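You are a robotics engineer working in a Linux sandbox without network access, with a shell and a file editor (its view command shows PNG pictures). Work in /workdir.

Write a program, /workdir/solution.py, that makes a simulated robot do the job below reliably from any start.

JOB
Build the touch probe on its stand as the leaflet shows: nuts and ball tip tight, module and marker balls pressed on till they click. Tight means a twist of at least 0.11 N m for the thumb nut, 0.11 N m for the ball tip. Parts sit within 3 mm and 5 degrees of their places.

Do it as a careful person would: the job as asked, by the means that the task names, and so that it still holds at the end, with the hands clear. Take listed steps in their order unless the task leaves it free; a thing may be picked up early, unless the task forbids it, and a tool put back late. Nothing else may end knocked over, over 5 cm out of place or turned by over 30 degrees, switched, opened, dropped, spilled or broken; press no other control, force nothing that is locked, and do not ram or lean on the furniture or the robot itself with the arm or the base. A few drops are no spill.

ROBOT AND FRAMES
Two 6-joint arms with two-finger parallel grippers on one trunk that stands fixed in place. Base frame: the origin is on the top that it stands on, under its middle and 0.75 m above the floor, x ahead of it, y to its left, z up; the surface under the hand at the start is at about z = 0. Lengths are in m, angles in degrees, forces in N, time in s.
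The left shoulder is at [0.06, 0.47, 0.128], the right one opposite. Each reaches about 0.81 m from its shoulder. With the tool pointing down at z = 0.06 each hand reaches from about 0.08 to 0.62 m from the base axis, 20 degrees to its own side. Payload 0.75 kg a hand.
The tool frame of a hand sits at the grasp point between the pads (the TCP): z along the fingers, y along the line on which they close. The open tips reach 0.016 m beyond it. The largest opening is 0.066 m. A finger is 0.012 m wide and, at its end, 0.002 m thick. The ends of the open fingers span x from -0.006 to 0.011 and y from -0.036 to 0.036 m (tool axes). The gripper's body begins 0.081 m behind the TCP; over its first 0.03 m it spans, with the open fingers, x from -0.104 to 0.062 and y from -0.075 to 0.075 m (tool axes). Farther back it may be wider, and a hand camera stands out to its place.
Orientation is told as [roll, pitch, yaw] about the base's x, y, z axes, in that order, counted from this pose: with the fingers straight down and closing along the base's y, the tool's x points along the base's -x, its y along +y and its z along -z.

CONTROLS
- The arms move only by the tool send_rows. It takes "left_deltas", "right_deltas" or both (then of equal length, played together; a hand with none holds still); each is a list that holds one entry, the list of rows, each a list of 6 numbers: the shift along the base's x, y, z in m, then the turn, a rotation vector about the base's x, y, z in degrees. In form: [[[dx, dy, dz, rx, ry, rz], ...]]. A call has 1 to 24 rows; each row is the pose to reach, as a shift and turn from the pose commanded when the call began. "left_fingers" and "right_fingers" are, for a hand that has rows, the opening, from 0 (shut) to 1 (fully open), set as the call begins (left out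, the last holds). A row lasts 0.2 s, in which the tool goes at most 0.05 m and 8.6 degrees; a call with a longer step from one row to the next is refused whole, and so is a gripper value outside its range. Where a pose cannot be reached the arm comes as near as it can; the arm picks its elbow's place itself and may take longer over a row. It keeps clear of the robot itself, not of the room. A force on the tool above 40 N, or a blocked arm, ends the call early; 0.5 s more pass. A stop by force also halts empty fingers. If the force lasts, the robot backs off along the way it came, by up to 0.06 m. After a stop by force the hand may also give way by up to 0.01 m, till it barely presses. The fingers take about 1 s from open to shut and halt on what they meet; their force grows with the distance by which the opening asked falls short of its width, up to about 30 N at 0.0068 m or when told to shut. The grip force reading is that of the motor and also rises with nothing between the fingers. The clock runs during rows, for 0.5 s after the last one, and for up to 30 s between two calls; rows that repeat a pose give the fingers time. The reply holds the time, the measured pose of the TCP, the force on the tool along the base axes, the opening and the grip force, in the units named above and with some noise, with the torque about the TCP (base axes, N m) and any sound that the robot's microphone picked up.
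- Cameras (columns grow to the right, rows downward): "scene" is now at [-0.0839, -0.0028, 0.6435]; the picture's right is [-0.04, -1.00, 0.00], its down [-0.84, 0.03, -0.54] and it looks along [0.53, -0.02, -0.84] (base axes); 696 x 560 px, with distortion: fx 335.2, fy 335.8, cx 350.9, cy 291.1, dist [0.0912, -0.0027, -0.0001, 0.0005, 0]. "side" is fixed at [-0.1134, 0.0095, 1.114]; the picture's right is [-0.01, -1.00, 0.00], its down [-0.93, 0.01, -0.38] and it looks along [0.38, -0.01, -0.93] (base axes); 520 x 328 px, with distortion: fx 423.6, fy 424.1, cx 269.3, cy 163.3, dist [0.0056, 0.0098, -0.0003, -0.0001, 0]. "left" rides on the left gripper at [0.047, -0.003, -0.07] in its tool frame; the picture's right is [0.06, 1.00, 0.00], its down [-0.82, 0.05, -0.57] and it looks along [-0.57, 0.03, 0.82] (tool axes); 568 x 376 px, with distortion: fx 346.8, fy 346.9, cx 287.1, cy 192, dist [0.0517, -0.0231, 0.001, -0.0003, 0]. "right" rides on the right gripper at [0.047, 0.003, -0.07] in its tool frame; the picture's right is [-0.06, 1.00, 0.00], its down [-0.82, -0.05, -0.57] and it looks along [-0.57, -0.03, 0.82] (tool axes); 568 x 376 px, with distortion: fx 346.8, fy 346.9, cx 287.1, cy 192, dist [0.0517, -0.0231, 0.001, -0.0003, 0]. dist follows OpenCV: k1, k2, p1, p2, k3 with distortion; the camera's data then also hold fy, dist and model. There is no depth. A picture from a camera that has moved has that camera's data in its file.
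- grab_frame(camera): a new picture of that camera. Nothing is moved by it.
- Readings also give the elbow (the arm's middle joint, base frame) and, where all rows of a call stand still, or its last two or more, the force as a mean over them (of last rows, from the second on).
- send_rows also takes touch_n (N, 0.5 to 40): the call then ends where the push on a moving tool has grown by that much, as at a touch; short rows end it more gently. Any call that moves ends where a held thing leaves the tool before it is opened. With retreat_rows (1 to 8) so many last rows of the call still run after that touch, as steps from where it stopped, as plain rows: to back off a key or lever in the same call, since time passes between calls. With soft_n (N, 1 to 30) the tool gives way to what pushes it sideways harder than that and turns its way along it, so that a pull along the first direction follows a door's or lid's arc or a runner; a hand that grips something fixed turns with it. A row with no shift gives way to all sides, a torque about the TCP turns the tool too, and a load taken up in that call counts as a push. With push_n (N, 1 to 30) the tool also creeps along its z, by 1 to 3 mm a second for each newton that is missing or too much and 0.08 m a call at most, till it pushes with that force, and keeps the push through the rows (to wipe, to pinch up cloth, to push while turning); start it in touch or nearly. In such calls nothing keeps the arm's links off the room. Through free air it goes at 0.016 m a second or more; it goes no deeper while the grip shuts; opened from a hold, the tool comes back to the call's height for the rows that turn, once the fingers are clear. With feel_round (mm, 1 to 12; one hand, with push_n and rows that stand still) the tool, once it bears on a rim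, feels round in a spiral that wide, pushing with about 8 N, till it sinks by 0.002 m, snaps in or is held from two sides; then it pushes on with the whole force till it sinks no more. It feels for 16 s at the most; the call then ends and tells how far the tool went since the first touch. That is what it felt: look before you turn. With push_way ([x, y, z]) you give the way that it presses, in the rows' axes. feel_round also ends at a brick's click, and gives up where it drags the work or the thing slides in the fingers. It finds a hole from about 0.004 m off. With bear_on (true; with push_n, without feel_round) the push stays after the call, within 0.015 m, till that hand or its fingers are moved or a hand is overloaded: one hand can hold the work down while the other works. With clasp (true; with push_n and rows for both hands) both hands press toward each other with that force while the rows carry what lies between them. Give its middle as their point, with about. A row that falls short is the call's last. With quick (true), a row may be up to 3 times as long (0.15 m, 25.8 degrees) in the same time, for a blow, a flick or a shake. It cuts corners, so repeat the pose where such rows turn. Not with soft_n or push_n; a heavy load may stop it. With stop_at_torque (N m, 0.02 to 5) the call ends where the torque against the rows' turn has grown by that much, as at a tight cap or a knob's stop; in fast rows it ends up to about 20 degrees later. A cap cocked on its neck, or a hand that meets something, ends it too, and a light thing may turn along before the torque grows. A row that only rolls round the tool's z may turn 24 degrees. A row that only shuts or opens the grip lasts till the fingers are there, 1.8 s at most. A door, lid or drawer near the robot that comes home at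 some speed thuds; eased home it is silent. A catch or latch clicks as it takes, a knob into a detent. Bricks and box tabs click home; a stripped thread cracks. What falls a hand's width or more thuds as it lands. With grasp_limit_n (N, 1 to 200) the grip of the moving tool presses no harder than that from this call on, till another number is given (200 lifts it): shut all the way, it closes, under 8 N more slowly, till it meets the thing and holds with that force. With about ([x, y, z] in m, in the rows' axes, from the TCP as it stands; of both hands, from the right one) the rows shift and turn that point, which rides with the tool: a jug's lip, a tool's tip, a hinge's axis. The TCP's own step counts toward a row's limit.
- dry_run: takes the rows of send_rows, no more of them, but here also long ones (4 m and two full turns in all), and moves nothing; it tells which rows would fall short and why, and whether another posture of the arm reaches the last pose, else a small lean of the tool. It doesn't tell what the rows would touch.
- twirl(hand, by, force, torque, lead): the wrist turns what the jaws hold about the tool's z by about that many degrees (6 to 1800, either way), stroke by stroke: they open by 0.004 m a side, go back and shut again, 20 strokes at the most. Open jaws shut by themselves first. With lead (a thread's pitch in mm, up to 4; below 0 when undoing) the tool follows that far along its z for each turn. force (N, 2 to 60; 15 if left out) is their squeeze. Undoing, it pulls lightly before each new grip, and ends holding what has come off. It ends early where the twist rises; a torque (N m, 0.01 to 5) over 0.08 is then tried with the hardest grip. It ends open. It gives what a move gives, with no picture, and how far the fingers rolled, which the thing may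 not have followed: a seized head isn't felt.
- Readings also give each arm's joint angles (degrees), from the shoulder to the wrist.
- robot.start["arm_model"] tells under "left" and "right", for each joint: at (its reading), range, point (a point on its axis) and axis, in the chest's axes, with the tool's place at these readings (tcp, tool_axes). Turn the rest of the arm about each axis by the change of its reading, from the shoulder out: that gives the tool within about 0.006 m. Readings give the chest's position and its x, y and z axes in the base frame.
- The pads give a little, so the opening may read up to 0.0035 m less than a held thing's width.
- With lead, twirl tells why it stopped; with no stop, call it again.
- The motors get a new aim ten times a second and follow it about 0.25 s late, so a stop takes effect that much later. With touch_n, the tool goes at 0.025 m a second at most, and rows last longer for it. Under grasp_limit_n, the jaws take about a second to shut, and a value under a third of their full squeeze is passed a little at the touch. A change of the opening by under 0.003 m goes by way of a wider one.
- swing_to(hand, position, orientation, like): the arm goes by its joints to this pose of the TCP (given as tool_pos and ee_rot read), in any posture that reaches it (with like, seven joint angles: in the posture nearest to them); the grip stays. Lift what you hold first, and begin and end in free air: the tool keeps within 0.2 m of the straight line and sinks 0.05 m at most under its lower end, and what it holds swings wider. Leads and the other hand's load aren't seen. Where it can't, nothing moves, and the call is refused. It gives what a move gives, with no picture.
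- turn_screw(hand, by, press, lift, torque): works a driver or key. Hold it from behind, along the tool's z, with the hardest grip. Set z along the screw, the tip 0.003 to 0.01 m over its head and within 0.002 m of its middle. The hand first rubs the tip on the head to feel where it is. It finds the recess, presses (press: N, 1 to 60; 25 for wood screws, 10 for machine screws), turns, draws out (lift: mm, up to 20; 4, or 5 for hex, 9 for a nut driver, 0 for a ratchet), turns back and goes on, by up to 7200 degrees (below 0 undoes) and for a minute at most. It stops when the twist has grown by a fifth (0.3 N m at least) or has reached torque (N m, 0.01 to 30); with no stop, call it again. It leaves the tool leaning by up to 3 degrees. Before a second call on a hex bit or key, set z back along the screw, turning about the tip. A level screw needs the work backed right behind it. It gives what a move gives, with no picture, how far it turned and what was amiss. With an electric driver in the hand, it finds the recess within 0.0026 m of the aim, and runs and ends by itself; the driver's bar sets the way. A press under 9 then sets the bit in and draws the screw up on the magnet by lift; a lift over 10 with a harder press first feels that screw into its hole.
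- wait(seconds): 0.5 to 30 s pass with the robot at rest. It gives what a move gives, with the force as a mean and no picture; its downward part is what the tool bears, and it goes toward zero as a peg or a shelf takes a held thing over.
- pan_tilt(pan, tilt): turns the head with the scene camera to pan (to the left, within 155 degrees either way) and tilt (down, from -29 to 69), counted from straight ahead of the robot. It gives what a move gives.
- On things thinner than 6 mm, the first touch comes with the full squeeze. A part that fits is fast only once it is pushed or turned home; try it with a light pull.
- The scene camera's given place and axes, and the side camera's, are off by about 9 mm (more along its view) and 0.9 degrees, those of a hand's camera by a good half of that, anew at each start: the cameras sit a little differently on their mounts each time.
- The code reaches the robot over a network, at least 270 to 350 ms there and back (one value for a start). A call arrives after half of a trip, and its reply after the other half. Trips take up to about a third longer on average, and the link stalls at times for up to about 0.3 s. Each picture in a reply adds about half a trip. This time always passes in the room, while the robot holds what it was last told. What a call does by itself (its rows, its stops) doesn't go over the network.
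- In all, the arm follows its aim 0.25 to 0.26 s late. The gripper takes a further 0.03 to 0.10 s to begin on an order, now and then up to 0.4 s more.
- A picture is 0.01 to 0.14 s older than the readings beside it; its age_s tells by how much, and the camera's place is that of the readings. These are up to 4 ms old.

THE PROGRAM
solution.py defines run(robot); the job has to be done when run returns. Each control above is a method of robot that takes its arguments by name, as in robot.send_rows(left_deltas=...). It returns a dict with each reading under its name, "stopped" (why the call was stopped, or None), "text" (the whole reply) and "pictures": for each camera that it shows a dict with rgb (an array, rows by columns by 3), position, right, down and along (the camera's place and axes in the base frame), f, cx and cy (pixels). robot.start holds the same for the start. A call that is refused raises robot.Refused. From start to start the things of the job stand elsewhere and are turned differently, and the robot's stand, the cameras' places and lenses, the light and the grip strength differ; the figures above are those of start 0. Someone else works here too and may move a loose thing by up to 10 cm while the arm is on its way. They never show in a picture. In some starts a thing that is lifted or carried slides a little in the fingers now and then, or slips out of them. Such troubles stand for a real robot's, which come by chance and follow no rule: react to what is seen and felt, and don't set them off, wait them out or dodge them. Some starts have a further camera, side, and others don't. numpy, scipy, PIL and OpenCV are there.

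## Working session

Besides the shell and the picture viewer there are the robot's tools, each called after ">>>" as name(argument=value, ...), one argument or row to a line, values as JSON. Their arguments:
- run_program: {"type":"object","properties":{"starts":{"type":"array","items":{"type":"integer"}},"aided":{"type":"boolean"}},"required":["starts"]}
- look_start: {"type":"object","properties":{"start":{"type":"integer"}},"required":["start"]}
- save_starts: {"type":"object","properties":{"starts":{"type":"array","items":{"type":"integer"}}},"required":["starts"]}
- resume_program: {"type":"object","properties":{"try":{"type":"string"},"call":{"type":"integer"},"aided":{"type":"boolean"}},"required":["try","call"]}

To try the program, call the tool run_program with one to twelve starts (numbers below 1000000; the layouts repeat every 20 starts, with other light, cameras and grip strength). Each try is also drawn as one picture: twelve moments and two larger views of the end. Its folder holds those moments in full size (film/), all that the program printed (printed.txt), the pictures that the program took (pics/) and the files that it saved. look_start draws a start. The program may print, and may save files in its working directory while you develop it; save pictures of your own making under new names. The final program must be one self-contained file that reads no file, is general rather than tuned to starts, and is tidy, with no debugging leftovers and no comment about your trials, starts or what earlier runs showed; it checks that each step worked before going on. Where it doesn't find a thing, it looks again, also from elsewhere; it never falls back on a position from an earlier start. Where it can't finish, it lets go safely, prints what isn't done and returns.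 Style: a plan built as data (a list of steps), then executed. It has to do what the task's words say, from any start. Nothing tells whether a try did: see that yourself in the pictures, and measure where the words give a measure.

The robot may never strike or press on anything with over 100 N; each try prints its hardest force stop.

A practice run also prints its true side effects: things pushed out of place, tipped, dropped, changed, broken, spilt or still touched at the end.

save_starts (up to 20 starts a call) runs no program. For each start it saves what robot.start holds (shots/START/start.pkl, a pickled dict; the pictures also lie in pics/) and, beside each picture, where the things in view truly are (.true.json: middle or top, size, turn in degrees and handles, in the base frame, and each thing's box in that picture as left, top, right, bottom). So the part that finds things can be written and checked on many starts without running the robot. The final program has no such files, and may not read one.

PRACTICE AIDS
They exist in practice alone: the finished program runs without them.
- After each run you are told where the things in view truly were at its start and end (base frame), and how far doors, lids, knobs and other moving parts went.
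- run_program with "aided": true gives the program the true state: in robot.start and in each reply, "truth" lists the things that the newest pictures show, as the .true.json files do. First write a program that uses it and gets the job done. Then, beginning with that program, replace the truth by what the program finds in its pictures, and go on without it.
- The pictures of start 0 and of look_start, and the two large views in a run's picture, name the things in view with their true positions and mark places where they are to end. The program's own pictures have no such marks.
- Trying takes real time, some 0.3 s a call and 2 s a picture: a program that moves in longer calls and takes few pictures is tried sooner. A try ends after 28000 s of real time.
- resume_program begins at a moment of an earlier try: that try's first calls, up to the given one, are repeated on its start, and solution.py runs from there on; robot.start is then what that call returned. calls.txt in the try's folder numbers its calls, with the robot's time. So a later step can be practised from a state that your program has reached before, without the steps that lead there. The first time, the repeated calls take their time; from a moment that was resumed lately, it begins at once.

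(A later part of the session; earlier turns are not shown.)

View /workdir/tmp/sc0.png

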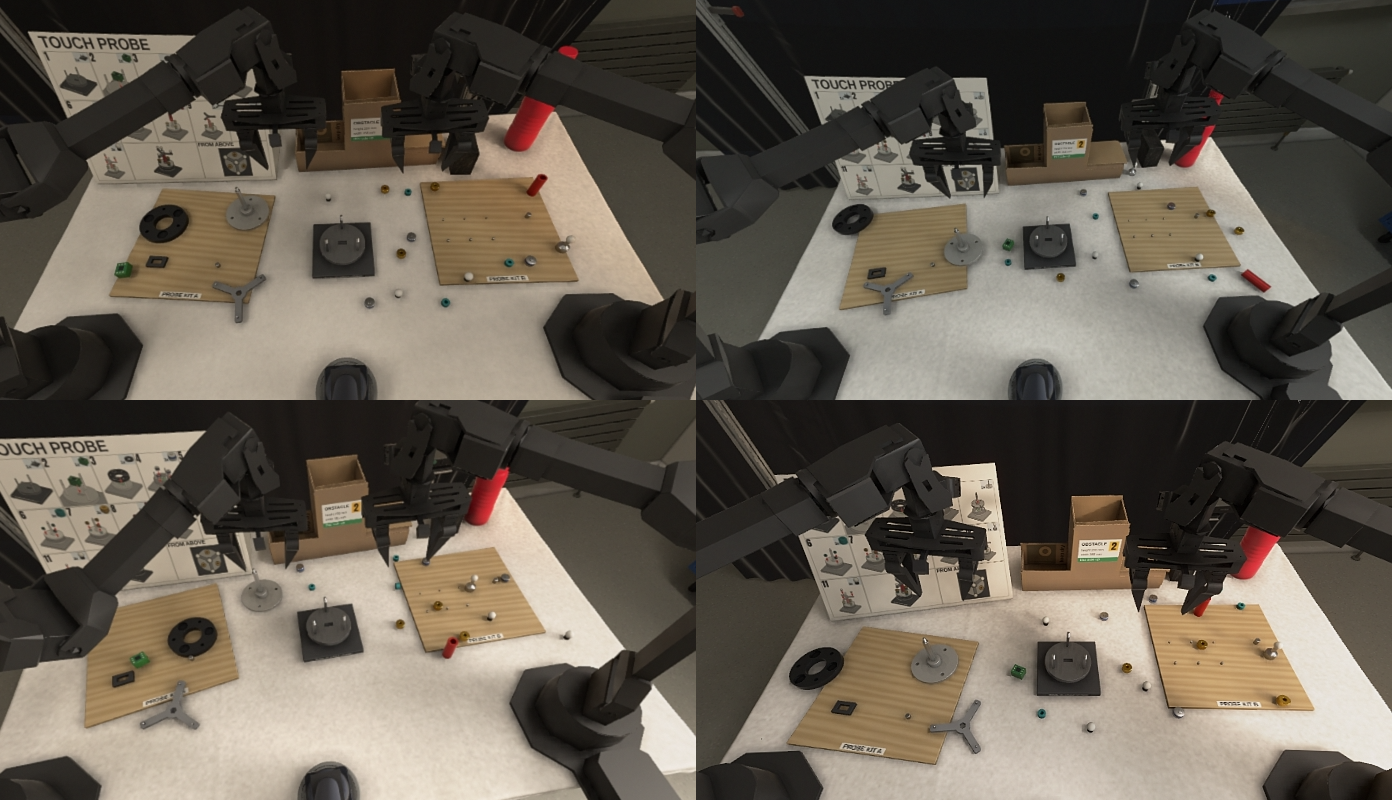

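View /workdir/tmp/leaf.png

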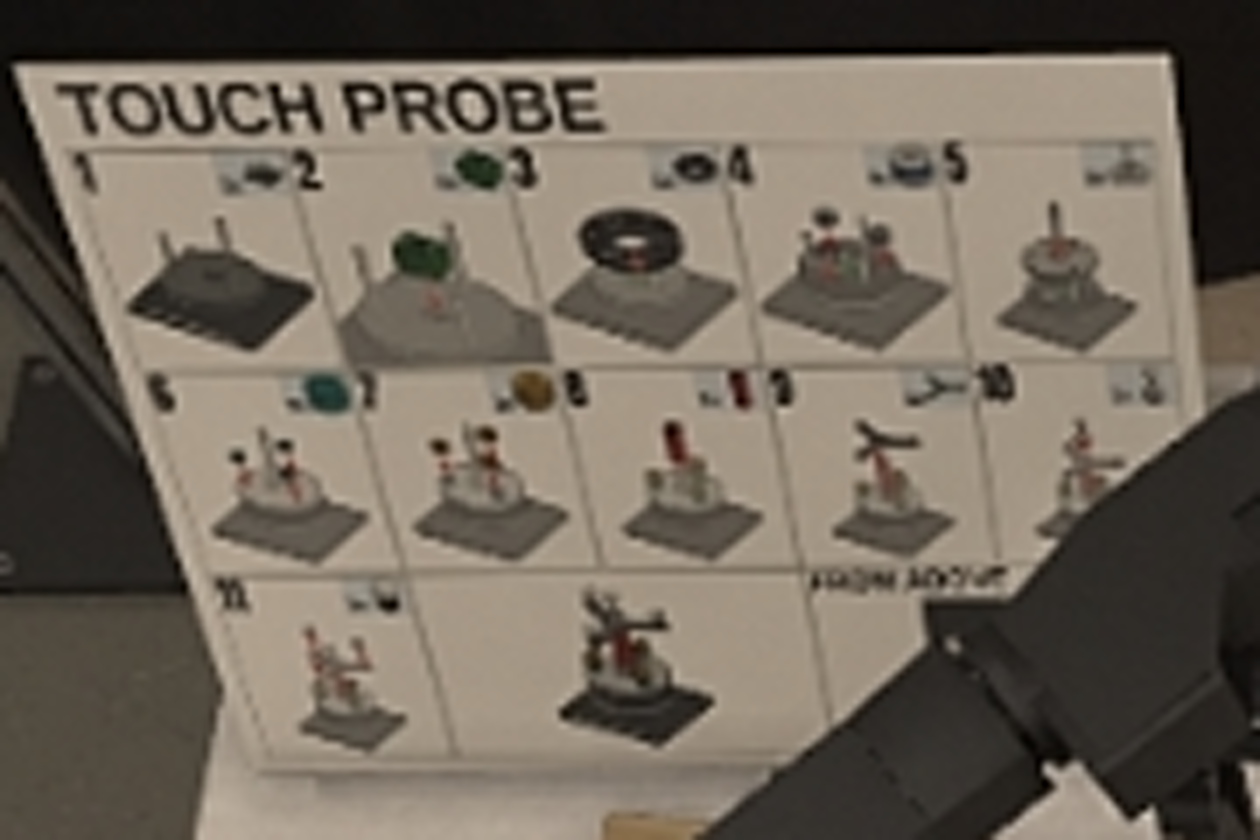

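```bash
cd /workdir && python3 -c "
import json,collections,pickle
D=collections.defaultdict(list)
for i in range(20):
    t=json.load(open(f'shots/{i}/pics/000_scene.true.json'))['things']
    for x in t: D[x['name']].append((i,x))
for n,l in D.items():
    print('==',n,len(l))
    if len(l)<=20:
        print(' | '.join('%d: %.3f %.3f %.3f y%d t%d'%(i,*x['centre'],x['yaw'],x['tilt']) for i,x in l))
    else:
        print(' | '.join('%d: %.2f %.2f%s'%(i,*x['centre'][:2],' t%d'%x['tilt'] if x['tilt'] else '') for i,x in l))
    print(set(tuple(x['size']) for i,x in l))
for i in range(20):
    s=pickle.load(open(f'shots/{i}/start.pkl','rb'))
    print(i,list(s['pictures']),s['left_tool_pos'],s['right_tool_pos'],s['head pan, tilt'],s['chest position'],s['pictures']['left']['f'],s['pictures']['right']['f'])
"
```

```text
== sensor ring 20
0: 0.361 0.393 0.014 y42 t0 | 1: 0.452 0.464 0.012 y99 t7 | 2: 0.368 0.239 0.014 y7 t0 | 3: 0.331 0.467 0.011 y-5 t6 | 4: 0.417 0.459 0.011 y-163 t6 | 5: 0.317 0.445 0.014 y158 t0 | 6: 0.438 0.353 0.014 y-154 t0 | 7: 0.283 0.186 0.014 y35 t0 | 8: 0.228 0.467 0.012 y18 t8 | 9: 0.439 0.474 0.012 y-18 t7 | 10: 0.436 0.272 0.014 y-76 t0 | 11: 0.224 0.379 0.012 y-103 t7 | 12: 0.272 0.420 0.014 y167 t0 | 13: 0.345 0.466 0.014 y-92 t0 | 14: 0.373 0.401 0.014 y-179 t0 | 15: 0.324 0.416 0.014 y1 t10 | 16: 0.443 0.481 0.014 y-85 t0 | 17: 0.365 0.460 0.011 y178 t6 | 18: 0.389 0.467 0.011 y113 t6 | 19: 0.182 0.301 0.012 y176 t8
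{(0.096, 0.095, 0.012)}
== load cell 60
0: 0.16 -0.05 | 0: 0.30 -0.15 | 0: 0.23 -0.38 | 1: 0.21 -0.24 | 1: 0.51 -0.17 | 1: 0.43 -0.41 | 2: 0.40 -0.49 | 2: 0.54 -0.01 | 2: 0.49 -0.32 | 3: 0.47 -0.14 | 3: 0.23 -0.26 | 3: 0.53 -0.27 | 4: 0.48 -0.02 | 4: 0.41 -0.41 | 4: 0.57 -0.34 | 5: 0.17 -0.04 | 5: 0.40 -0.09 | 5: 0.19 -0.43 | 6: 0.24 -0.18 | 6: 0.47 -0.19 | 6: 0.27 -0.32 | 7: 0.22 -0.45 | 7: 0.43 -0.17 | 7: 0.26 -0.36 | 8: 0.53 0.12 | 8: 0.49 -0.10 | 8: 0.24 -0.18 | 9: 0.35 -0.41 | 9: 0.54 -0.52 | 9: 0.26 -0.48 | 10: 0.49 -0.58 | 10: 0.44 -0.09 | 10: 0.38 -0.51 | 11: 0.35 -0.16 | 11: 0.27 -0.33 | 11: 0.49 -0.09 | 12: 0.50 -0.35 | 12: 0.26 -0.53 | 12: 0.28 -0.44 | 13: 0.40 -0.33 | 13: 0.51 -0.24 | 13: 0.34 -0.09 | 14: 0.46 -0.46 | 14: 0.41 -0.16 | 14: 0.31 -0.55 | 15: 0.33 -0.23 t90 | 15: 0.46 -0.10 | 15: 0.27 -0.33 | 16: 0.51 -0.08 | 16: 0.48 -0.31 | 16: 0.42 -0.13 t27 | 17: 0.34 -0.51 | 17: 0.51 0.00 | 17: 0.38 -0.32 | 18: 0.41 -0.41 | 18: 0.42 -0.12 | 18: 0.21 -0.35 | 19: 0.33 -0.19 t34 | 19: 0.36 -0.28 | 19: 0.29 -0.53
{(0.02, 0.02, 0.014)}
== tool plate 20
0: 0.385 0.216 0.054 y26 t0 | 1: 0.332 0.167 0.054 y-150 t0 | 2: 0.466 0.091 0.046 y78 t0 | 3: 0.339 0.232 0.054 y-114 t0 | 4: 0.392 0.182 0.054 y78 t0 | 5: 0.398 0.218 0.052 y-113 t7 | 6: 0.472 0.210 0.054 y1 t0 | 7: 0.416 0.412 0.054 y11 t0 | 8: 0.417 0.495 0.054 y162 t0 | 9: 0.341 0.206 0.054 y66 t0 | 10: 0.445 0.130 0.054 y-107 t0 | 11: 0.457 0.441 0.052 y29 t7 | 12: 0.434 0.233 0.054 y-104 t0 | 13: 0.302 0.189 0.046 y72 t0 | 14: 0.439 0.195 0.054 y-36 t0 | 15: 0.480 -0.008 0.046 y-157 t0 | 16: 0.228 0.471 0.054 y-50 t0 | 17: 0.252 0.292 0.054 y166 t0 | 18: 0.446 0.203 0.054 y-81 t0 | 19: 0.419 0.042 0.046 y-99 t0
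{(0.096, 0.095, 0.093)}
== spring bush 60
0: 0.15 -0.20 | 0: 0.23 -0.34 | 0: 0.43 -0.16 | 1: 0.29 0.06 | 1: 0.42 -0.19 | 1: 0.21 -0.43 | 2: 0.43 -0.23 t90 | 2: 0.47 -0.03 | 2: 0.52 -0.26 | 3: 0.23 0.00 | 3: 0.56 -0.44 | 3: 0.50 -0.47 | 4: 0.34 -0.39 | 4: 0.46 -0.43 | 4: 0.56 -0.41 | 5: 0.17 -0.18 | 5: 0.18 -0.23 | 5: 0.18 -0.32 | 6: 0.29 -0.26 | 6: 0.21 -0.01 | 6: 0.36 -0.18 | 7: 0.49 -0.26 | 7: 0.44 -0.39 | 7: 0.33 -0.26 | 8: 0.31 0.16 | 8: 0.49 0.07 | 8: 0.55 -0.46 | 9: 0.41 -0.28 | 9: 0.25 -0.42 | 9: 0.38 -0.26 | 10: 0.41 -0.23 | 10: 0.53 -0.02 | 10: 0.49 -0.32 | 11: 0.51 -0.28 | 11: 0.45 -0.20 | 11: 0.29 -0.46 | 12: 0.49 -0.23 | 12: 0.35 -0.19 | 12: 0.45 -0.15 | 13: 0.21 -0.46 | 13: 0.43 -0.19 | 13: 0.34 -0.33 | 14: 0.25 -0.47 | 14: 0.21 -0.35 | 14: 0.29 -0.33 | 15: 0.39 -0.53 t90 | 15: 0.52 -0.31 | 15: 0.40 -0.23 | 16: 0.47 -0.25 | 16: 0.21 0.06 | 16: 0.51 -0.17 | 17: 0.32 -0.34 | 17: 0.38 -0.42 | 17: 0.49 -0.43 | 18: 0.34 -0.43 | 18: 0.51 -0.12 | 18: 0.34 -0.21 | 19: 0.45 -0.44 | 19: 0.45 -0.39 | 19: 0.24 -0.42
{(0.016, 0.015, 0.01)}
== probe stem 20
0: 0.411 -0.445 0.036 y119 t0 | 1: 0.197 -0.524 0.010 y121 t90 | 2: 0.228 -0.289 0.028 y175 t0 | 3: 0.481 -0.365 0.036 y54 t0 | 4: 0.374 -0.569 0.028 y98 t0 | 5: 0.354 -0.069 0.028 y-23 t0 | 6: 0.229 -0.278 0.028 y-44 t0 | 7: 0.345 -0.507 0.036 y95 t0 | 8: 0.208 -0.126 0.028 y66 t0 | 9: 0.351 -0.340 0.036 y-110 t0 | 10: 0.291 -0.449 0.036 y143 t0 | 11: 0.431 -0.485 0.036 y88 t0 | 12: 0.199 -0.369 0.010 y-89 t90 | 13: 0.403 -0.378 0.036 y58 t0 | 14: 0.372 -0.214 0.028 y26 t0 | 15: 0.250 -0.447 0.036 y-165 t0 | 16: 0.441 -0.454 0.028 y-100 t0 | 17: 0.247 -0.262 0.036 y169 t0 | 18: 0.400 -0.346 0.036 y-78 t0 | 19: 0.384 -0.351 0.036 y176 t0
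{(0.021, 0.02, 0.055)}
== marker star 20
0: 0.191 0.218 0.015 y157 t0 | 1: 0.236 0.336 0.015 y161 t0 | 2: 0.199 0.257 0.011 y-43 t8 | 3: 0.211 0.149 0.011 y67 t8 | 4: 0.242 0.156 0.016 y69 t9 | 5: 0.203 0.224 0.015 y-33 t0 | 6: 0.207 0.237 0.011 y-142 t8 | 7: 0.241 0.412 0.015 y-85 t0 | 8: 0.465 0.235 0.014 y-82 t8 | 9: 0.494 0.023 0.007 y80 t0 | 10: 0.258 0.190 0.015 y9 t0 | 11: 0.187 0.206 0.010 y-61 t6 | 12: 0.248 0.189 0.015 y-163 t0 | 13: 0.154 0.322 0.011 y174 t7 | 14: 0.280 0.185 0.015 y160 t0 | 15: 0.362 0.226 0.015 y26 t0 | 16: 0.401 0.239 0.015 y-110 t0 | 17: 0.348 0.080 0.007 y-179 t0 | 18: 0.236 0.222 0.015 y-72 t0 | 19: 0.268 0.183 0.012 y180 t6
{(0.107, 0.093, 0.014)}
== amplifier module 20
0: 0.245 0.436 0.020 y-174 t0 | 1: 0.335 0.054 0.012 y-28 t0 | 2: 0.324 0.333 0.020 y-63 t0 | 3: 0.315 0.054 0.012 y-116 t0 | 4: 0.414 0.088 0.012 y9 t0 | 5: 0.236 0.346 0.020 y80 t0 | 6: 0.237 0.341 0.020 y-129 t0 | 7: 0.379 0.280 0.020 y130 t0 | 8: 0.323 0.310 0.021 y-37 t10 | 9: 0.314 0.065 0.012 y-115 t0 | 10: 0.241 0.281 0.014 y48 t37 | 11: 0.308 0.100 0.012 y157 t0 | 12: 0.410 0.113 0.012 y-63 t0 | 13: 0.216 0.488 0.020 y9 t0 | 14: 0.263 0.369 0.020 y153 t0 | 15: 0.209 0.340 0.010 y114 t90 | 16: 0.308 0.181 0.012 y10 t0 | 17: 0.236 0.411 0.020 y-167 t0 | 18: 0.395 0.357 0.020 y-112 t0 | 19: 0.299 0.383 0.020 y-122 t0
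{(0.026, 0.02, 0.023)}
== thumb nut 60
0: 0.44 -0.11 | 0: 0.44 -0.23 | 0: 0.26 -0.12 | 1: 0.40 -0.50 | 1: 0.23 -0.07 | 1: 0.34 -0.56 | 2: 0.26 -0.33 | 2: 0.32 -0.21 | 2: 0.35 -0.31 | 3: 0.25 -0.46 | 3: 0.33 -0.18 | 3: 0.38 -0.34 | 4: 0.47 -0.15 | 4: 0.45 -0.53 t90 | 4: 0.24 -0.23 | 5: 0.50 -0.26 | 5: 0.30 -0.22 | 5: 0.40 -0.26 | 6: 0.33 -0.56 | 6: 0.46 -0.05 | 6: 0.39 -0.50 | 7: 0.20 -0.36 | 7: 0.45 -0.44 | 7: 0.53 -0.31 t90 | 8: 0.47 0.01 | 8: 0.36 -0.19 | 8: 0.44 -0.39 | 9: 0.47 -0.11 | 9: 0.39 -0.15 | 9: 0.53 -0.45 | 10: 0.48 -0.51 | 10: 0.47 -0.03 | 10: 0.26 -0.27 | 11: 0.51 -0.46 | 11: 0.33 -0.44 | 11: 0.53 -0.32 t90 | 12: 0.22 0.02 | 12: 0.47 -0.45 | 12: 0.23 -0.12 | 13: 0.49 -0.31 | 13: 0.44 0.10 | 13: 0.37 -0.13 t90 | 14: 0.49 -0.42 | 14: 0.50 -0.23 | 14: 0.24 -0.21 | 15: 0.57 -0.34 | 15: 0.29 -0.17 | 15: 0.20 -0.32 | 16: 0.58 -0.24 | 16: 0.45 0.05 | 16: 0.33 -0.17 | 17: 0.28 -0.49 | 17: 0.22 -0.44 | 17: 0.41 -0.53 t15 | 18: 0.30 -0.17 | 18: 0.20 -0.45 | 18: 0.51 -0.38 | 19: 0.17 -0.35 | 19: 0.19 -0.20 | 19: 0.21 -0.25
{(0.02, 0.019, 0.015)}
== ball tip 20
0: 0.261 -0.456 0.032 y66 t0 | 1: 0.589 -0.337 0.024 y88 t0 | 2: 0.386 -0.399 0.032 y12 t0 | 3: 0.361 -0.479 0.032 y177 t0 | 4: 0.385 -0.289 0.032 y91 t0 | 5: 0.420 -0.107 0.010 y-180 t96 | 6: 0.282 -0.429 0.032 y76 t0 | 7: 0.348 -0.591 0.024 y-2 t0 | 8: 0.508 -0.346 0.032 y167 t0 | 9: 0.232 -0.548 0.024 y31 t0 | 10: 0.274 -0.500 0.032 y146 t0 | 11: 0.205 -0.417 0.024 y145 t0 | 12: 0.431 -0.199 0.024 y-119 t0 | 13: 0.484 -0.159 0.024 y96 t0 | 14: 0.346 -0.159 0.024 y84 t0 | 15: 0.451 -0.496 0.032 y-108 t0 | 16: 0.202 -0.099 0.024 y-161 t0 | 17: 0.449 -0.292 0.032 y112 t0 | 18: 0.220 -0.235 0.024 y120 t0 | 19: 0.201 -0.495 0.024 y1 t0
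{(0.022, 0.021, 0.047)}
== marker ball 20
0: 0.199 -0.250 0.020 y104 t0 | 1: 0.261 -0.416 0.020 y-149 t0 | 2: 0.294 -0.410 0.020 y-179 t0 | 3: 0.456 -0.004 0.012 y-73 t0 | 4: 0.515 -0.094 0.012 y107 t0 | 5: 0.213 -0.374 0.020 y-94 t0 | 6: 0.391 -0.361 0.020 y-165 t0 | 7: 0.199 -0.017 0.012 y153 t0 | 8: 0.465 -0.328 0.020 y119 t0 | 9: 0.229 -0.235 0.012 y112 t0 | 10: 0.202 -0.287 0.012 y-113 t0 | 11: 0.397 -0.417 0.020 y148 t0 | 12: 0.361 -0.489 0.020 y95 t0 | 13: 0.155 -0.170 0.012 y-50 t0 | 14: 0.383 -0.407 0.020 y-158 t0 | 15: 0.443 -0.321 0.020 y112 t0 | 16: 0.499 -0.030 0.012 y75 t0 | 17: 0.525 -0.077 0.012 y143 t0 | 18: 0.368 -0.449 0.020 y-177 t0 | 19: 0.233 -0.133 0.012 y51 t0
{(0.016, 0.016, 0.023)}
0 ['scene', 'right', 'left', 'side'] [0.342, 0.086, 0.219] [0.3222, -0.1441, 0.2198] [-2.2, 57.6] [-0.0001, 0.0, 0.1281] 346.8 346.8
1 ['scene', 'right', 'left', 'side'] [0.3342, 0.1115, 0.2193] [0.3364, -0.2472, 0.277] [-4.4, 53.2] [-0.0, -0.0001, 0.1281] 346.8 346.8
2 ['scene', 'right', 'left', 'side'] [0.3496, 0.0432, 0.2186] [0.3005, -0.1855, 0.2455] [-10.3, 56.6] [0.0, -0.0, 0.1279] 346.8 346.8
3 ['scene', 'right', 'left', 'side'] [0.3185, 0.1526, 0.2554] [0.3029, -0.1816, 0.2431] [-0.2, 51.2] [0.0001, -0.0002, 0.128] 346.8 346.8
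4 ['scene', 'right', 'left', 'side'] [0.3965, 0.4692, 0.2758] [0.3078, -0.2829, 0.2817] [-2.1, 55.7] [0.0001, 0.0, 0.1278] 346.8 346.8
5 ['scene', 'right', 'left', 'side'] [0.3318, 0.2535, 0.2631] [0.3409, -0.0921, 0.2583] [4.2, 54.4] [-0.0001, -0.0002, 0.1281] 346.8 346.8
6 ['scene', 'right', 'left', 'side'] [0.3035, 0.1816, 0.2609] [0.3223, -0.1415, 0.22] [-7.9, 63.7] [0.0001, 0.0001, 0.128] 346.8 346.8
7 ['scene', 'right', 'left', 'side'] [0.3956, 0.4712, 0.2033] [0.3277, -0.3969, 0.3241] [-2.0, 54.7] [0.0001, 0.0001, 0.1281] 346.8 346.8
8 ['scene', 'right', 'left', 'side'] [0.4142, 0.2917, 0.2201] [0.3407, -0.0907, 0.2189] [6.7, 51.5] [0.0001, -0.0, 0.1279] 346.8 346.8
9 ['scene', 'right', 'left', 'side'] [0.3222, 0.1424, 0.2197] [0.3152, -0.1577, 0.2591] [-5.6, 51.4] [-0.0003, -0.0, 0.128] 346.8 346.8
10 ['scene', 'right', 'left', 'side'] [0.3325, 0.1169, 0.2195] [0.3665, -0.1979, 0.2199] [-17.3, 52.2] [-0.0002, 0.0001, 0.1278] 346.8 346.8
11 ['scene', 'right', 'left', 'side'] [0.3303, 0.1226, 0.2456] [0.3395, -0.2434, 0.2665] [-1.9, 54.5] [0.0002, 0.0002, 0.1279] 346.8 346.8
12 ['scene', 'right', 'left', 'side'] [0.288, 0.0077, 0.2185] [0.3575, -0.2805, 0.2206] [-0.9, 55.6] [-0.0002, 0.0001, 0.1279] 346.8 346.8
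13 ['scene', 'right', 'left', 'side'] [0.3482, 0.2308, 0.2205] [0.3407, -0.0903, 0.2193] [0.3, 52.5] [-0.0, 0.0, 0.1279] 346.8 346.8
14 ['scene', 'right', 'left', 'side'] [0.339, 0.096, 0.2186] [0.2982, -0.1888, 0.2593] [-4.4, 64.0] [-0.0001, 0.0001, 0.1279] 346.8 346.8
15 ['scene', 'right', 'left', 'side'] [0.2881, 0.0023, 0.2182] [0.3671, -0.2844, 0.2422] [2.4, 55.8] [0.0, -0.0, 0.1281] 346.8 346.8
16 ['scene', 'right', 'left', 'side'] [0.3394, 0.2444, 0.2588] [0.3463, -0.0667, 0.2183] [7.3, 66.9] [0.0001, -0.0001, 0.1282] 346.8 346.8
17 ['scene', 'right', 'left', 'side'] [0.333, 0.1168, 0.2694] [0.3009, -0.184, 0.2757] [-1.7, 51.4] [-0.0001, -0.0, 0.128] 346.8 346.8
18 ['scene', 'right', 'left', 'side'] [0.3465, 0.063, 0.2186] [0.3451, -0.235, 0.2208] [1.1, 52.8] [0.0001, 0.0, 0.128] 346.8 346.8
19 ['scene', 'right', 'left', 'side'] [0.2877, 0.0087, 0.2187] [0.3186, -0.2709, 0.2554] [-5.2, 63.0] [0.0001, 0.0001, 0.1279] 346.8 346.8
```

>>> look_start(
  start=15,
)

```text
t: 0.0
left_tool_pos: [0.2881, 0.0023, 0.2182]
left_ee_rot: [0.9, 0.5, -0.3]
left_ft_force: [0.0, 0.9, 0.9]
left_moment: [0.03, -0.02, 0.01]
left_opening: 0.066
left_gripper_force: 0.0
left_joint angles: [64.0, 41.2, 0.0, 28.7, 0.1, 111.2, 63.7]
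left_elbow: [0.1673, 0.2538, 0.3156]
right_tool_pos: [0.3671, -0.2844, 0.2422]
right_ee_rot: [-0.5, 0.5, 0.1]
right_ft_force: [0.2, 0.6, 0.0]
right_moment: [0.02, 0.0, -0.03]
right_opening: 0.066
right_gripper_force: 0.0
right_joint angles: [31.2, 0.4, 0.0, 86.9, -0.1, 93.4, 31.1]
right_elbow: [0.1112, -0.4366, 0.4302]
chest position: [0.0, -0.0, 0.1281]
chest axes: [[1.0, -0.0002, 0.0], [0.0002, 1.0, 0.0], [0.0, 0.0, 1.0]]
head pan, tilt: [2.4, 55.8]
pictures: runs/002_start15/pics/000_scene.png, runs/002_start15/pics/000_right.png, runs/002_start15/pics/000_left.png, runs/002_start15/pics/000_side.png
```

View /workdir/runs/002_start15/pics/000_scene.png

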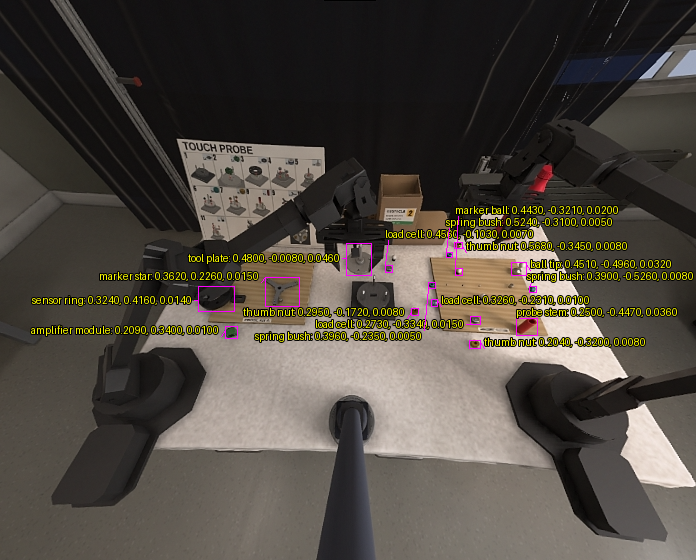

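```bash
cd /workdir && python3 -c "
import json,collections,pickle,numpy as np
for i in range(20):
    s=pickle.load(open(f'shots/{i}/start.pkl','rb'))
    P=s['pictures']
    print(i,*[(c,P[c]['f'],P[c]['fy'],P[c]['cx'],P[c]['cy'],list(map(float,P[c]['dist'][:2]))) for c in ('scene','left')],P['scene']['position'],P['right']['cx'],P['side']['f'],P['side']['position'])
"; cat shots/0/pics/000_scene.json | head -c 400
```

```text
0 ('scene', 335.2, 335.8, 350.9, 291.1, [0.0912, -0.0027]) ('left', 346.8, 346.9, 287.1, 192.0, [0.0517, -0.0231]) [-0.0839 -0.0028  0.6435] 287.1 423.6 [-0.1134  0.0095  1.114 ]
1 ('scene', 291.8, 292.3, 350.9, 291.1, [0.0912, -0.0027]) ('left', 346.8, 346.9, 287.1, 192.0, [0.0517, -0.0231]) [-0.0787 -0.0062  0.6496] 287.1 421.9 [-0.3277 -0.6712  0.6774]
2 ('scene', 345.4, 345.9, 350.9, 291.1, [0.0912, -0.0027]) ('left', 346.8, 346.9, 287.1, 192.0, [0.0517, -0.0231]) [-0.0839 -0.0138  0.6449] 287.1 446.2 [ 0.485  -1.3921  0.4025]
3 ('scene', 347.5, 348.1, 350.9, 291.1, [0.0912, -0.0027]) ('left', 346.8, 346.9, 287.1, 192.0, [0.0517, -0.0231]) [-7.610e-02 -2.000e-04  6.525e-01] 287.1 408.1 [ 0.6761 -0.8925  0.3683]
4 ('scene', 268.9, 269.3, 350.9, 291.1, [0.0912, -0.0027]) ('left', 346.8, 346.9, 287.1, 192.0, [0.0517, -0.0231]) [-0.0815 -0.0029  0.6462] 287.1 379.7 [ 0.4196 -1.0111  0.4419]
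5 ('scene', 269.3, 269.8, 350.9, 291.1, [0.0912, -0.0027]) ('left', 346.8, 346.9, 287.1, 192.0, [0.0517, -0.0231]) [-0.0801  0.0059  0.6479] 287.1 443.0 [-0.127   0.1318  1.1045]
6 ('scene', 345.8, 346.4, 350.9, 291.1, [0.0912, -0.0027]) ('left', 346.8, 346.9, 287.1, 192.0, [0.0517, -0.0231]) [-0.0927 -0.0093  0.636 ] 287.1 381.4 [ 0.7977 -0.5154  0.95  ]
7 ('scene', 324.7, 325.2, 350.9, 291.1, [0.0912, -0.0027]) ('left', 346.8, 346.9, 287.1, 192.0, [0.0517, -0.0231]) [-0.0802 -0.0028  0.6475] 287.1 429.3 [-0.0359 -0.0151  1.163 ]
8 ('scene', 303.2, 303.7, 350.9, 291.1, [0.0912, -0.0027]) ('left', 346.8, 346.9, 287.1, 192.0, [0.0517, -0.0231]) [-0.0771  0.0097  0.652 ] 287.1 427.4 [-0.0239  0.1648  1.202 ]
9 ('scene', 287.8, 288.3, 350.9, 291.1, [0.0912, -0.0027]) ('left', 346.8, 346.9, 287.1, 192.0, [0.0517, -0.0231]) [-0.0767 -0.0081  0.6522] 287.1 352.5 [ 0.7923 -0.8716  0.5093]
10 ('scene', 274.3, 274.7, 350.9, 291.1, [0.0912, -0.0027]) ('left', 346.8, 346.9, 287.1, 192.0, [0.0517, -0.0231]) [-0.081  -0.0247  0.6512] 287.1 380.1 [0.9511 0.0735 0.9768]
11 ('scene', 324.5, 325.0, 350.9, 291.1, [0.0912, -0.0027]) ('left', 346.8, 346.9, 287.1, 192.0, [0.0517, -0.0231]) [-0.08   -0.0025  0.6478] 287.1 404.8 [-0.0821 -0.1309  1.1611]
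12 ('scene', 351.8, 352.3, 350.9, 291.1, [0.0912, -0.0027]) ('left', 346.8, 346.9, 287.1, 192.0, [0.0517, -0.0231]) [-0.0813 -0.0013  0.6463] 287.1 417.8 [0.2066 0.9727 0.3679]
13 ('scene', 278.9, 279.3, 350.9, 291.1, [0.0912, -0.0027]) ('left', 346.8, 346.9, 287.1, 192.0, [0.0517, -0.0231]) [-7.750e-02  5.000e-04  6.508e-01] 287.1 409.1 [ 0.519  -0.0093  1.1559]
14 ('scene', 287.2, 287.6, 350.9, 291.1, [0.0912, -0.0027]) ('left', 346.8, 346.9, 287.1, 192.0, [0.0517, -0.0231]) [-0.0927 -0.0051  0.6355] 287.1 415.8 [ 0.6511 -0.0665  1.1399]
15 ('scene', 254.9, 255.3, 350.9, 291.1, [0.0912, -0.0027]) ('left', 346.8, 346.9, 287.1, 192.0, [0.0517, -0.0231]) [-0.0817  0.0033  0.646 ] 287.1 446.2 [ 1.088  -0.634   1.1106]
16 ('scene', 260.4, 260.8, 350.9, 291.1, [0.0912, -0.0027]) ('left', 346.8, 346.9, 287.1, 192.0, [0.0517, -0.0231]) [-0.0971  0.008   0.6323] 287.1 446.2 [-0.5604 -0.7558  0.9122]
17 ('scene', 309.4, 309.9, 350.9, 291.1, [0.0912, -0.0027]) ('left', 346.8, 346.9, 287.1, 192.0, [0.0517, -0.0231]) [-0.0764 -0.0025  0.6522] 287.1 369.7 [ 0.1538 -0.9517  0.5518]
18 ('scene', 256.3, 256.7, 350.9, 291.1, [0.0912, -0.0027]) ('left', 346.8, 346.9, 287.1, 192.0, [0.0517, -0.0231]) [-0.0779  0.0017  0.6502] 287.1 434.6 [-0.2046  0.6588  0.8323]
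19 ('scene', 249.0, 249.4, 350.9, 291.1, [0.0912, -0.0027]) ('left', 346.8, 346.9, 287.1, 192.0, [0.0517, -0.0231]) [-0.0914 -0.0063  0.6367] 287.1 446.2 [-0.4536 -0.7445  0.5421]
{"position": [-0.0839, -0.0028, 0.6435], "right": [-0.0385, -0.9993, 0.0], "down": [-0.8441, 0.0325, -0.5351], "along": [0.5347, -0.0206, -0.8448], "f": 335.2, "cx": 350.9, "cy": 291.1, "fy": 335.8, "dist": [0.0912, -0.0027, -0.0001, 0.0005, 0], "model": "radial", "age_s": 0.043}
```

View /workdir/tmp/sc4.png

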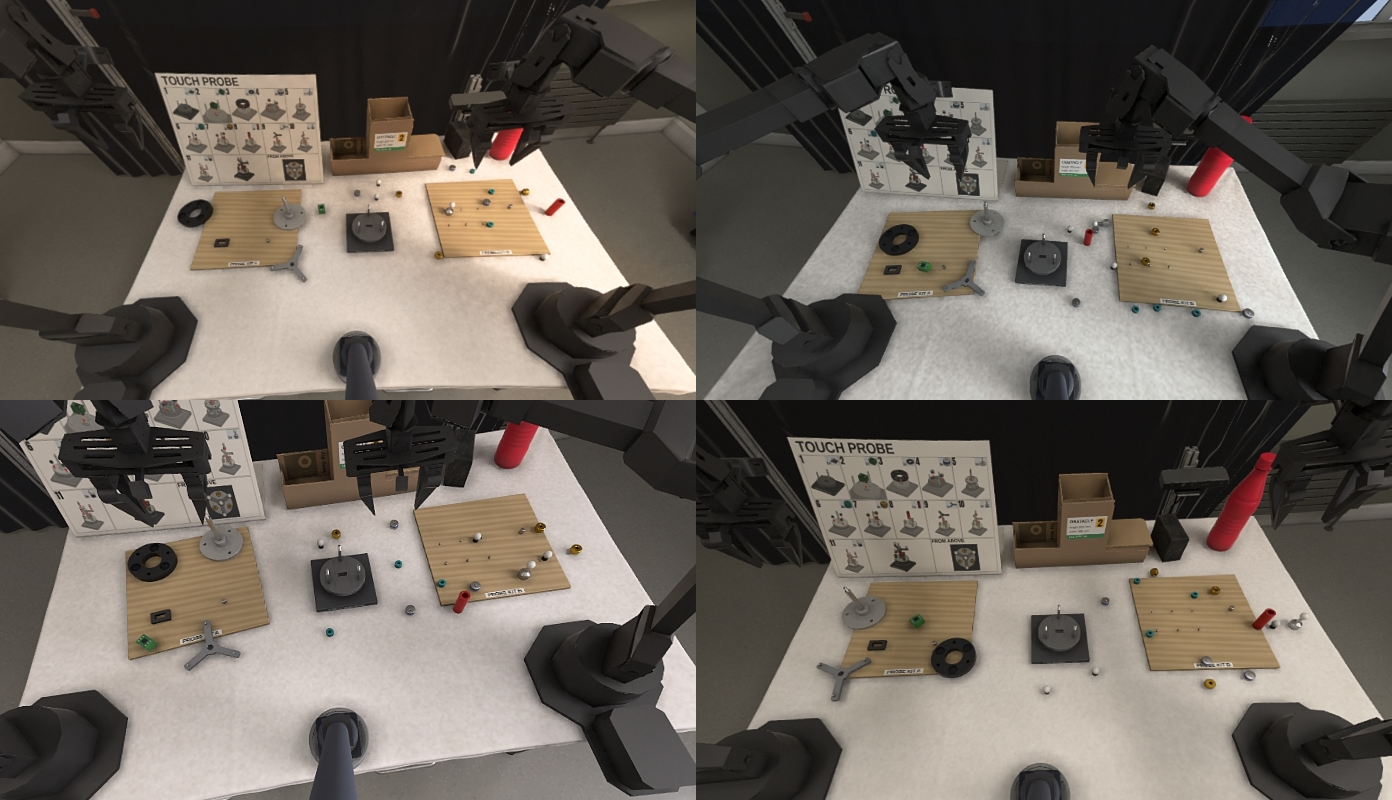

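View /workdir/tmp/sc8.png

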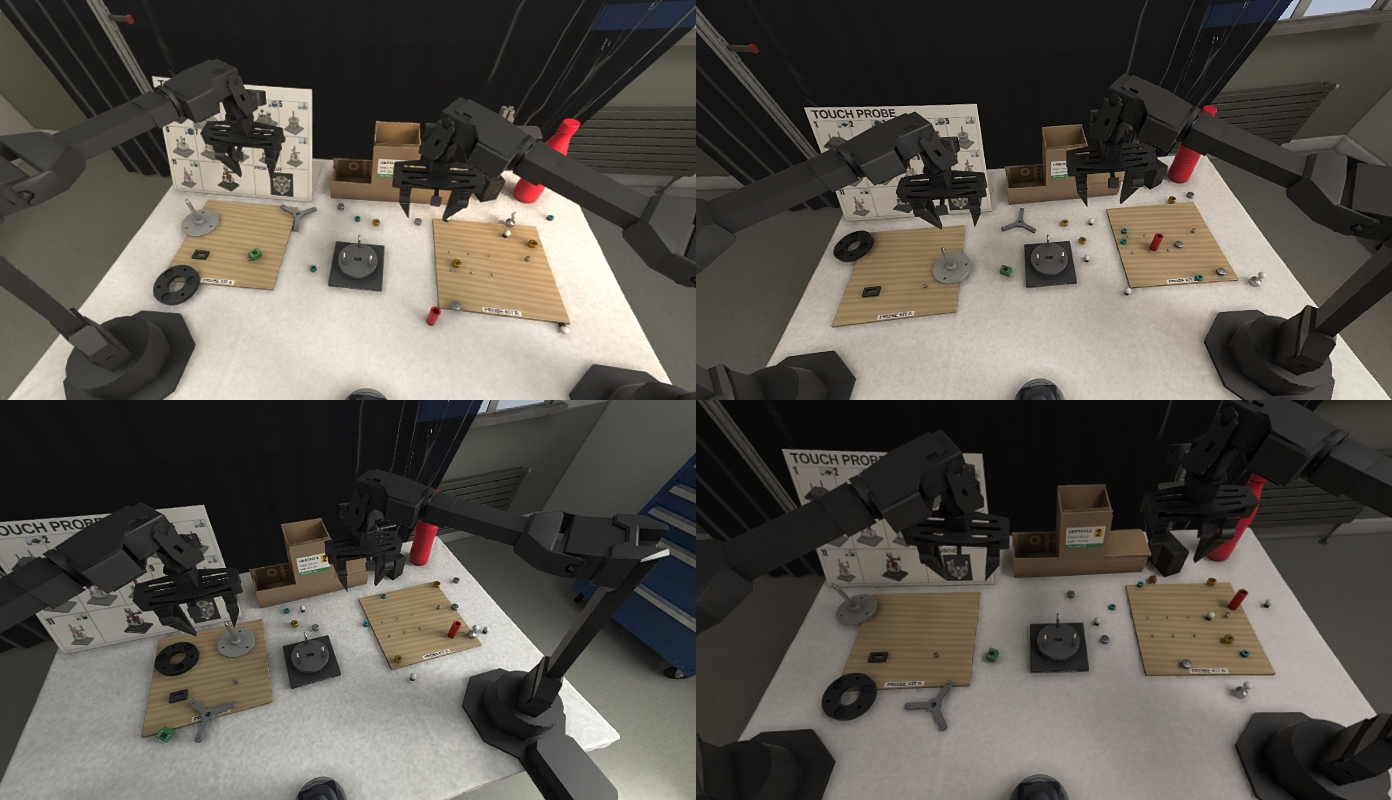

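```bash
cd /workdir && mkdir -p dev && cat > dev/util.py <<'EOF'
import numpy as np, cv2, pickle, json
def K_of(p): return np.array([[p['f'],0,p['cx']],[0,p.get('fy',p['f']),p['cy']],[0,0,1.]])
def R_of(p): return np.array([p['right'],p['down'],p['along']],float).T
def ray(p,uv):
    n=cv2.undistortPoints(np.array(uv,float).reshape(-1,1,2),K_of(p),np.array(p['dist'],float)).reshape(-1,2)
    return np.c_[n,np.ones(len(n))]@R_of(p).T
def hit(p,uv,z=0):
    d=ray(p,uv); o=np.array(p['position']); return o+d*((z-o[2])/d[:,2])[:,None]
def tri(ps,uvs):
    A=np.zeros((3,3));b=np.zeros(3)
    for p,uv in zip(ps,uvs):
        d=ray(p,uv)[0];d/=np.linalg.norm(d);M=np.eye(3)-np.outer(d,d);A+=M;b+=M@np.array(p['position'])
    return np.linalg.solve(A,b)
EOF
python3 -c "
import sys; sys.path.insert(0,'dev')
from util import *
s=pickle.load(open('shots/0/start.pkl','rb')); P=s['pictures']
print(hit(P['scene'],[(97,242),(276,238)]))
print(tri([P['scene'],P['side']],[(28,91),(42,19)]))
print('stand',hit(P['scene'],[(314,284),(371,283),(374,333),(313,335)],0.008))
print('box',hit(P['scene'],[(298,230),(437,226)],0.0))
print('bottle',hit(P['scene'],[(520,210),(460,234)],0.0))
print('boardB',hit(P['scene'],[(420,243),(539,238),(577,339),(437,345)],0.008))
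print('boardA',hit(P['scene'],[(162,249),(274,254),(251,363),(110,355)],0.008))
print('table',hit(P['scene'],[(563,174),(690,400),(60,558),(680,520),(80,260),(10,400)],0.0))
"
```

```text
[[0.48448548 0.57990836 0.        ]
 [0.48779546 0.16313987 0.        ]]
[0.63126576 0.57487448 0.26138548]
stand [[ 0.34060239  0.06476235  0.008     ]
 [ 0.3383496  -0.06488878  0.008     ]
 [ 0.21377174 -0.06225991  0.008     ]
 [ 0.21417363  0.06415005  0.008     ]]
box [[ 0.5128073   0.10943483  0.        ]
 [ 0.51185866 -0.2465247   0.        ]]
bottle [[ 0.55530108 -0.46712048  0.        ]
 [ 0.4821819  -0.29883115  0.        ]]
boardB [[ 0.45105862 -0.19296056  0.008     ]
 [ 0.45220002 -0.4778794   0.008     ]
 [ 0.18875468 -0.46233795  0.008     ]
 [ 0.18296972 -0.18724907  0.008     ]]
boardA [[0.45310279 0.42388692 0.008     ]
 [0.4304851  0.16200026 0.008     ]
 [0.15978618 0.1834231  0.008     ]
 [0.19086846 0.45105113 0.008     ]]
table [[ 0.68260109 -0.61829046  0.        ]
 [ 0.07406304 -0.60589802  0.        ]
 [-0.10736278  0.41093938  0.        ]
 [-0.09530406 -0.48941919  0.        ]
 [ 0.43111759  0.59729725  0.        ]
 [ 0.12001241  0.59046397  0.        ]]
```

```bash
cd /workdir && cat > dev/explore_lib.py <<'EOF'
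import numpy as np, pickle, time
from scipy.spatial.transform import Rotation as Rot
R0=np.diag([-1.,1,-1])
def rpy(r): return Rot.from_euler('xyz',r,degrees=True).as_matrix()@R0
class Bot:
    def __init__(s,robot):
        s.r=robot; s.last=robot.start; s.shots=[]; s.log=[]
        s.cmd={h:s.pose(h) for h in ('left','right')}
    def pose(s,h): return np.array(s.last[h+'_tool_pos']),rpy(s.last[h+'_ee_rot'])
    def call(s,name,**k):
        t=time.time()
        r=getattr(s.r,name)(**k)
        if 'left_tool_pos' in r: s.last=r
        s.log.append((name,k,{a:b for a,b in r.items() if a!='pictures'},list(r.get('pictures',{})),time.time()-t))
        return r
    def go(s,h,p,R,step=0.04,astep=8,hold=0,**k):
        p=np.array(p,float)
        p0,Ra=s.cmd[h]
        rv=Rot.from_matrix(R@Ra.T).as_rotvec(degrees=True)
        n=max(1,int(np.ceil(max(np.linalg.norm(p-p0)/step,np.linalg.norm(rv)/astep))))
        done=0
        while done<n:
            m=min(24-hold,n-done)
            rows=[list(np.r_[(p-p0)*(i+1)/n,rv*(i+1)/n]) for i in range(m)]
            rows+=[rows[-1]]*hold
            r=s.call('send_rows',**{h+'_deltas':[rows]},**k)
            done+=m
            if r['stopped']:
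                print('STOP',r['stopped']); s.cmd[h]=s.pose(h); return r
        s.cmd[h]=(p,R)
        return r
    def shot(s,c,tag=''):
        r=s.call('grab_frame',camera=c)
        p=dict(r['pictures'][c]); p['tag']=tag; p['cam']=c; p['state']={a:b for a,b in s.last.items() if a not in('pictures',)}
        s.shots.append(p); return p
    def save(s):
        pickle.dump(dict(shots=s.shots,log=s.log,start=s.r.start),open('data.pkl','wb'))
EOF
cat dev/explore_lib.py > solution.py; cat >> solution.py <<'EOF'
def run(robot):
    b=Bot(robot); t0=time.time()
    try:
        up=np.array([0.146,0,0.261]); L=np.linalg.norm(up); up/=L
        nrm=np.array([-up[2],0,up[0]])
        R=rpy([0,-26,0])
        first=True
        b.go('left',[0.33,0.25,0.25],R)
        for v in (0.215,0.13,0.045):
            for y in (0.21,0.29,0.37,0.45,0.53)[::(1 if v!=0.13 else -1)]:
                c=np.array([0.486,y,0])+up*(v+0.03)
                cam=c+nrm*0.16
                tcp=cam-R@np.array([0.047,0,-0.07])
                r=b.go('left',tcp,R)
                if first: print(r['text'], list(r.keys()))
                print(tcp.round(3),r['left_tool_pos'],r['left_ee_rot'],r['left_ft_force'],r['t'],time.time()-t0)
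                b.shot('left','leaf')
                if first: print(b.log[-1]); first=False
        b.go('left',[0.3,0.4,0.25],rpy([0,0,0]))
        for z,dx in ((0.16,0),(0.10,0.0)):
            r=b.go('right',[0.278-0.7*(z-0.03)+0.03,0,z],rpy([0,0,0]))
            print(r['text'])
            b.shot('right','stand')
        r=b.go('right',[0.31,0,0.11],rpy([0,30,0]))
        print(r['text'])
        b.shot('right','stand')
        b.shot('scene')
    finally:
        b.save()
        print([(l[0],round(l[4],2)) for l in b.log])
EOF
```

```text
(no output)
```

>>> run_program(
  starts=[0],
  aided=true,
)

```text
start 0: the program ran to its end; ended at 40 s after 39 calls; force stops 0; side effects: none; picture: runs/003_start0/film.png
truly, at the start (base frame, m): sensor ring middle [0.361, 0.393, 0.014], turned 42.0 degrees; load cell middle [0.157, -0.05, 0.007], turned 175.0 degrees; load cell middle [0.304, -0.153, 0.007], turned -30.0 degrees; load cell middle [0.232, -0.383, 0.015], turned -109.0 degrees; tool plate middle [0.385, 0.216, 0.054], turned 26.0 degrees; spring bush middle [0.153, -0.199, 0.005], turned -177.0 degrees; spring bush middle [0.23, -0.341, 0.013], turned 76.0 degrees; spring bush middle [0.432, -0.162, 0.005], turned -141.0 degrees; probe stem middle [0.411, -0.445, 0.036], turned 119.0 degrees; marker star middle [0.191, 0.218, 0.015], turned 157.0 degrees; amplifier module middle [0.245, 0.436, 0.02], turned -174.0 degrees; thumb nut middle [0.441, -0.107, 0.008], turned 146.0 degrees; thumb nut middle [0.436, -0.225, 0.016], turned 170.0 degrees; thumb nut middle [0.262, -0.125, 0.008], turned 28.0 degrees; ball tip middle [0.261, -0.456, 0.032], turned 66.0 degrees; marker ball middle [0.199, -0.25, 0.02], turned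 104.0 degrees
truly, at the end (base frame, m): sensor ring middle [0.361, 0.393, 0.014], turned 42.0 degrees; load cell middle [0.157, -0.05, 0.007], turned 175.0 degrees; load cell middle [0.304, -0.153, 0.007], turned -30.0 degrees; load cell middle [0.232, -0.383, 0.015], turned -109.0 degrees; tool plate middle [0.385, 0.216, 0.054], turned 26.0 degrees; spring bush middle [0.153, -0.199, 0.005], turned -177.0 degrees; spring bush middle [0.23, -0.341, 0.013], turned 76.0 degrees; spring bush middle [0.432, -0.162, 0.005], turned -141.0 degrees; probe stem middle [0.411, -0.445, 0.036], turned 119.0 degrees; marker star middle [0.191, 0.218, 0.015], turned 157.0 degrees; amplifier module middle [0.245, 0.436, 0.02], turned -174.0 degrees; thumb nut middle [0.441, -0.107, 0.008], turned 146.0 degrees; thumb nut middle [0.436, -0.225, 0.016], turned 170.0 degrees; thumb nut middle [0.262, -0.125, 0.008], turned 28.0 degrees; ball tip middle [0.261, -0.456, 0.032], turned 66.0 degrees; marker ball middle [0.199, -0.25, 0.02], turned 104.0 degrees
sition: [-0.0001, 0.0, 0.1281]
chest axes: [[1.0, 0.0, 0.0], [0.0, 1.0, 0.0], [0.0, 0.0, 1.0]]
head pan, tilt: [-2.2, 57.6]
t: 36.3
left_tool_pos: [0.3009, 0.401, 0.25]
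left_ee_rot: [-0.3, 0.5, -0.1]
left_ft_force: [0.9, 0.0, -1.1]
left_moment: [-0.04, -0.16, -0.01]
left_opening: 0.066
left_gripper_force: 0.0
left_joint angles: [15.6, -20.1, 0.0, 106.4, 0.4, 94.2, 15.5]
left_elbow: [0.0135, 0.483, 0.432]
right_tool_pos: [0.2598, -0.0034, 0.1039]
right_ee_rot: [0.3, -0.3, -0.2]
right_ft_force: [0.7, 0.5, 2.3]
right_moment: [-0.08, 0.1, -0.02]
right_opening: 0.066
right_gripper_force: 0.0
right_joint angles: [66.8, 32.1, 0.0, 66.9, -0.1, 80.6, 67.0]
right_elbow: [0.143, -0.2786, 0.3512]
right joints allow a turn about the tool's z of: [100.0, -240.0]
chest position: [-0.0001, 0.0, 0.1281]
chest axes: [[1.0, 0.0, 0.0], [0.0, 1.0, 0.0], [0.0, 0.0, 1.0]]
head pan, tilt: [-2.2, 57.6]
t: 38.5
left_tool_pos: [0.301, 0.401, 0.2505]
left_ee_rot: [-0.3, 0.4, -0.1]
left_ft_force: [0.1, -0.9, -1.4]
left_moment: [0.02, -0.1, -0.02]
left_opening: 0.066
left_gripper_force: 0.2
left_joint angles: [15.6, -20.1, 0.0, 106.3, 0.4, 94.2, 15.5]
left_elbow: [0.0135, 0.483, 0.432]
right_tool_pos: [0.3114, -0.0021, 0.1085]
right_ee_rot: [-0.4, 29.5, -0.9]
right_ft_force: [-4.8, -4.2, -0.6]
right_moment: [0.01, -0.09, -0.06]
right_opening: 0.066
right_gripper_force: 0.0
right_joint angles: [53.2, 59.6, 0.0, 20.1, 26.2, 116.5, 62.5]
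right_elbow: [0.2329, -0.2389, 0.2271]
right joints allow a turn about the tool's z of: [110.0, -240.0]
chest position: [-0.0001, 0.0, 0.1281]
chest axes: [[1.0, 0.0, 0.0], [0.0, 1.0, 0.0], [0.0, 0.0, 1.0]]
head pan, tilt: [-2.2, 57.6]
[('send_rows', 0.94), ('send_rows', 1.16), ('grab_frame', 0.82), ('send_rows', 0.65), ('grab_frame', 1.0), ('send_rows', 0.88), ('grab_frame', 0.72), ('send_rows', 0.73), ('grab_frame', 0.73), ('send_rows', 0.72), ('grab_frame', 0.94), ('send_rows', 0.67), ('grab_frame', 0.68), ('send_rows', 0.85), ('grab_frame', 0.74), ('send_rows', 0.86), ('grab_frame', 1.0), ('send_rows', 0.96), ('grab_frame', 0.69), ('send_rows', 0.77), ('grab_frame', 0.73), ('send_rows', 0.74), ('grab_frame', 1.09), ('send_rows', 0.68), ('grab_frame', 0.78), ('send_rows', 0.84), ('grab_frame', 0.9), ('send_rows', 0.76), ('grab_frame', 1.25), ('send_rows', 1.03), ('grab_frame', 0.83), ('send_rows', 1.15), ('send_rows', 0.86), ('grab_frame', 1.21), ('send_rows', 0.9), ('grab_frame', 0.82), ('send_rows', 1.26), ('grab_frame', 0.83), ('grab_frame', 1.39)]
```

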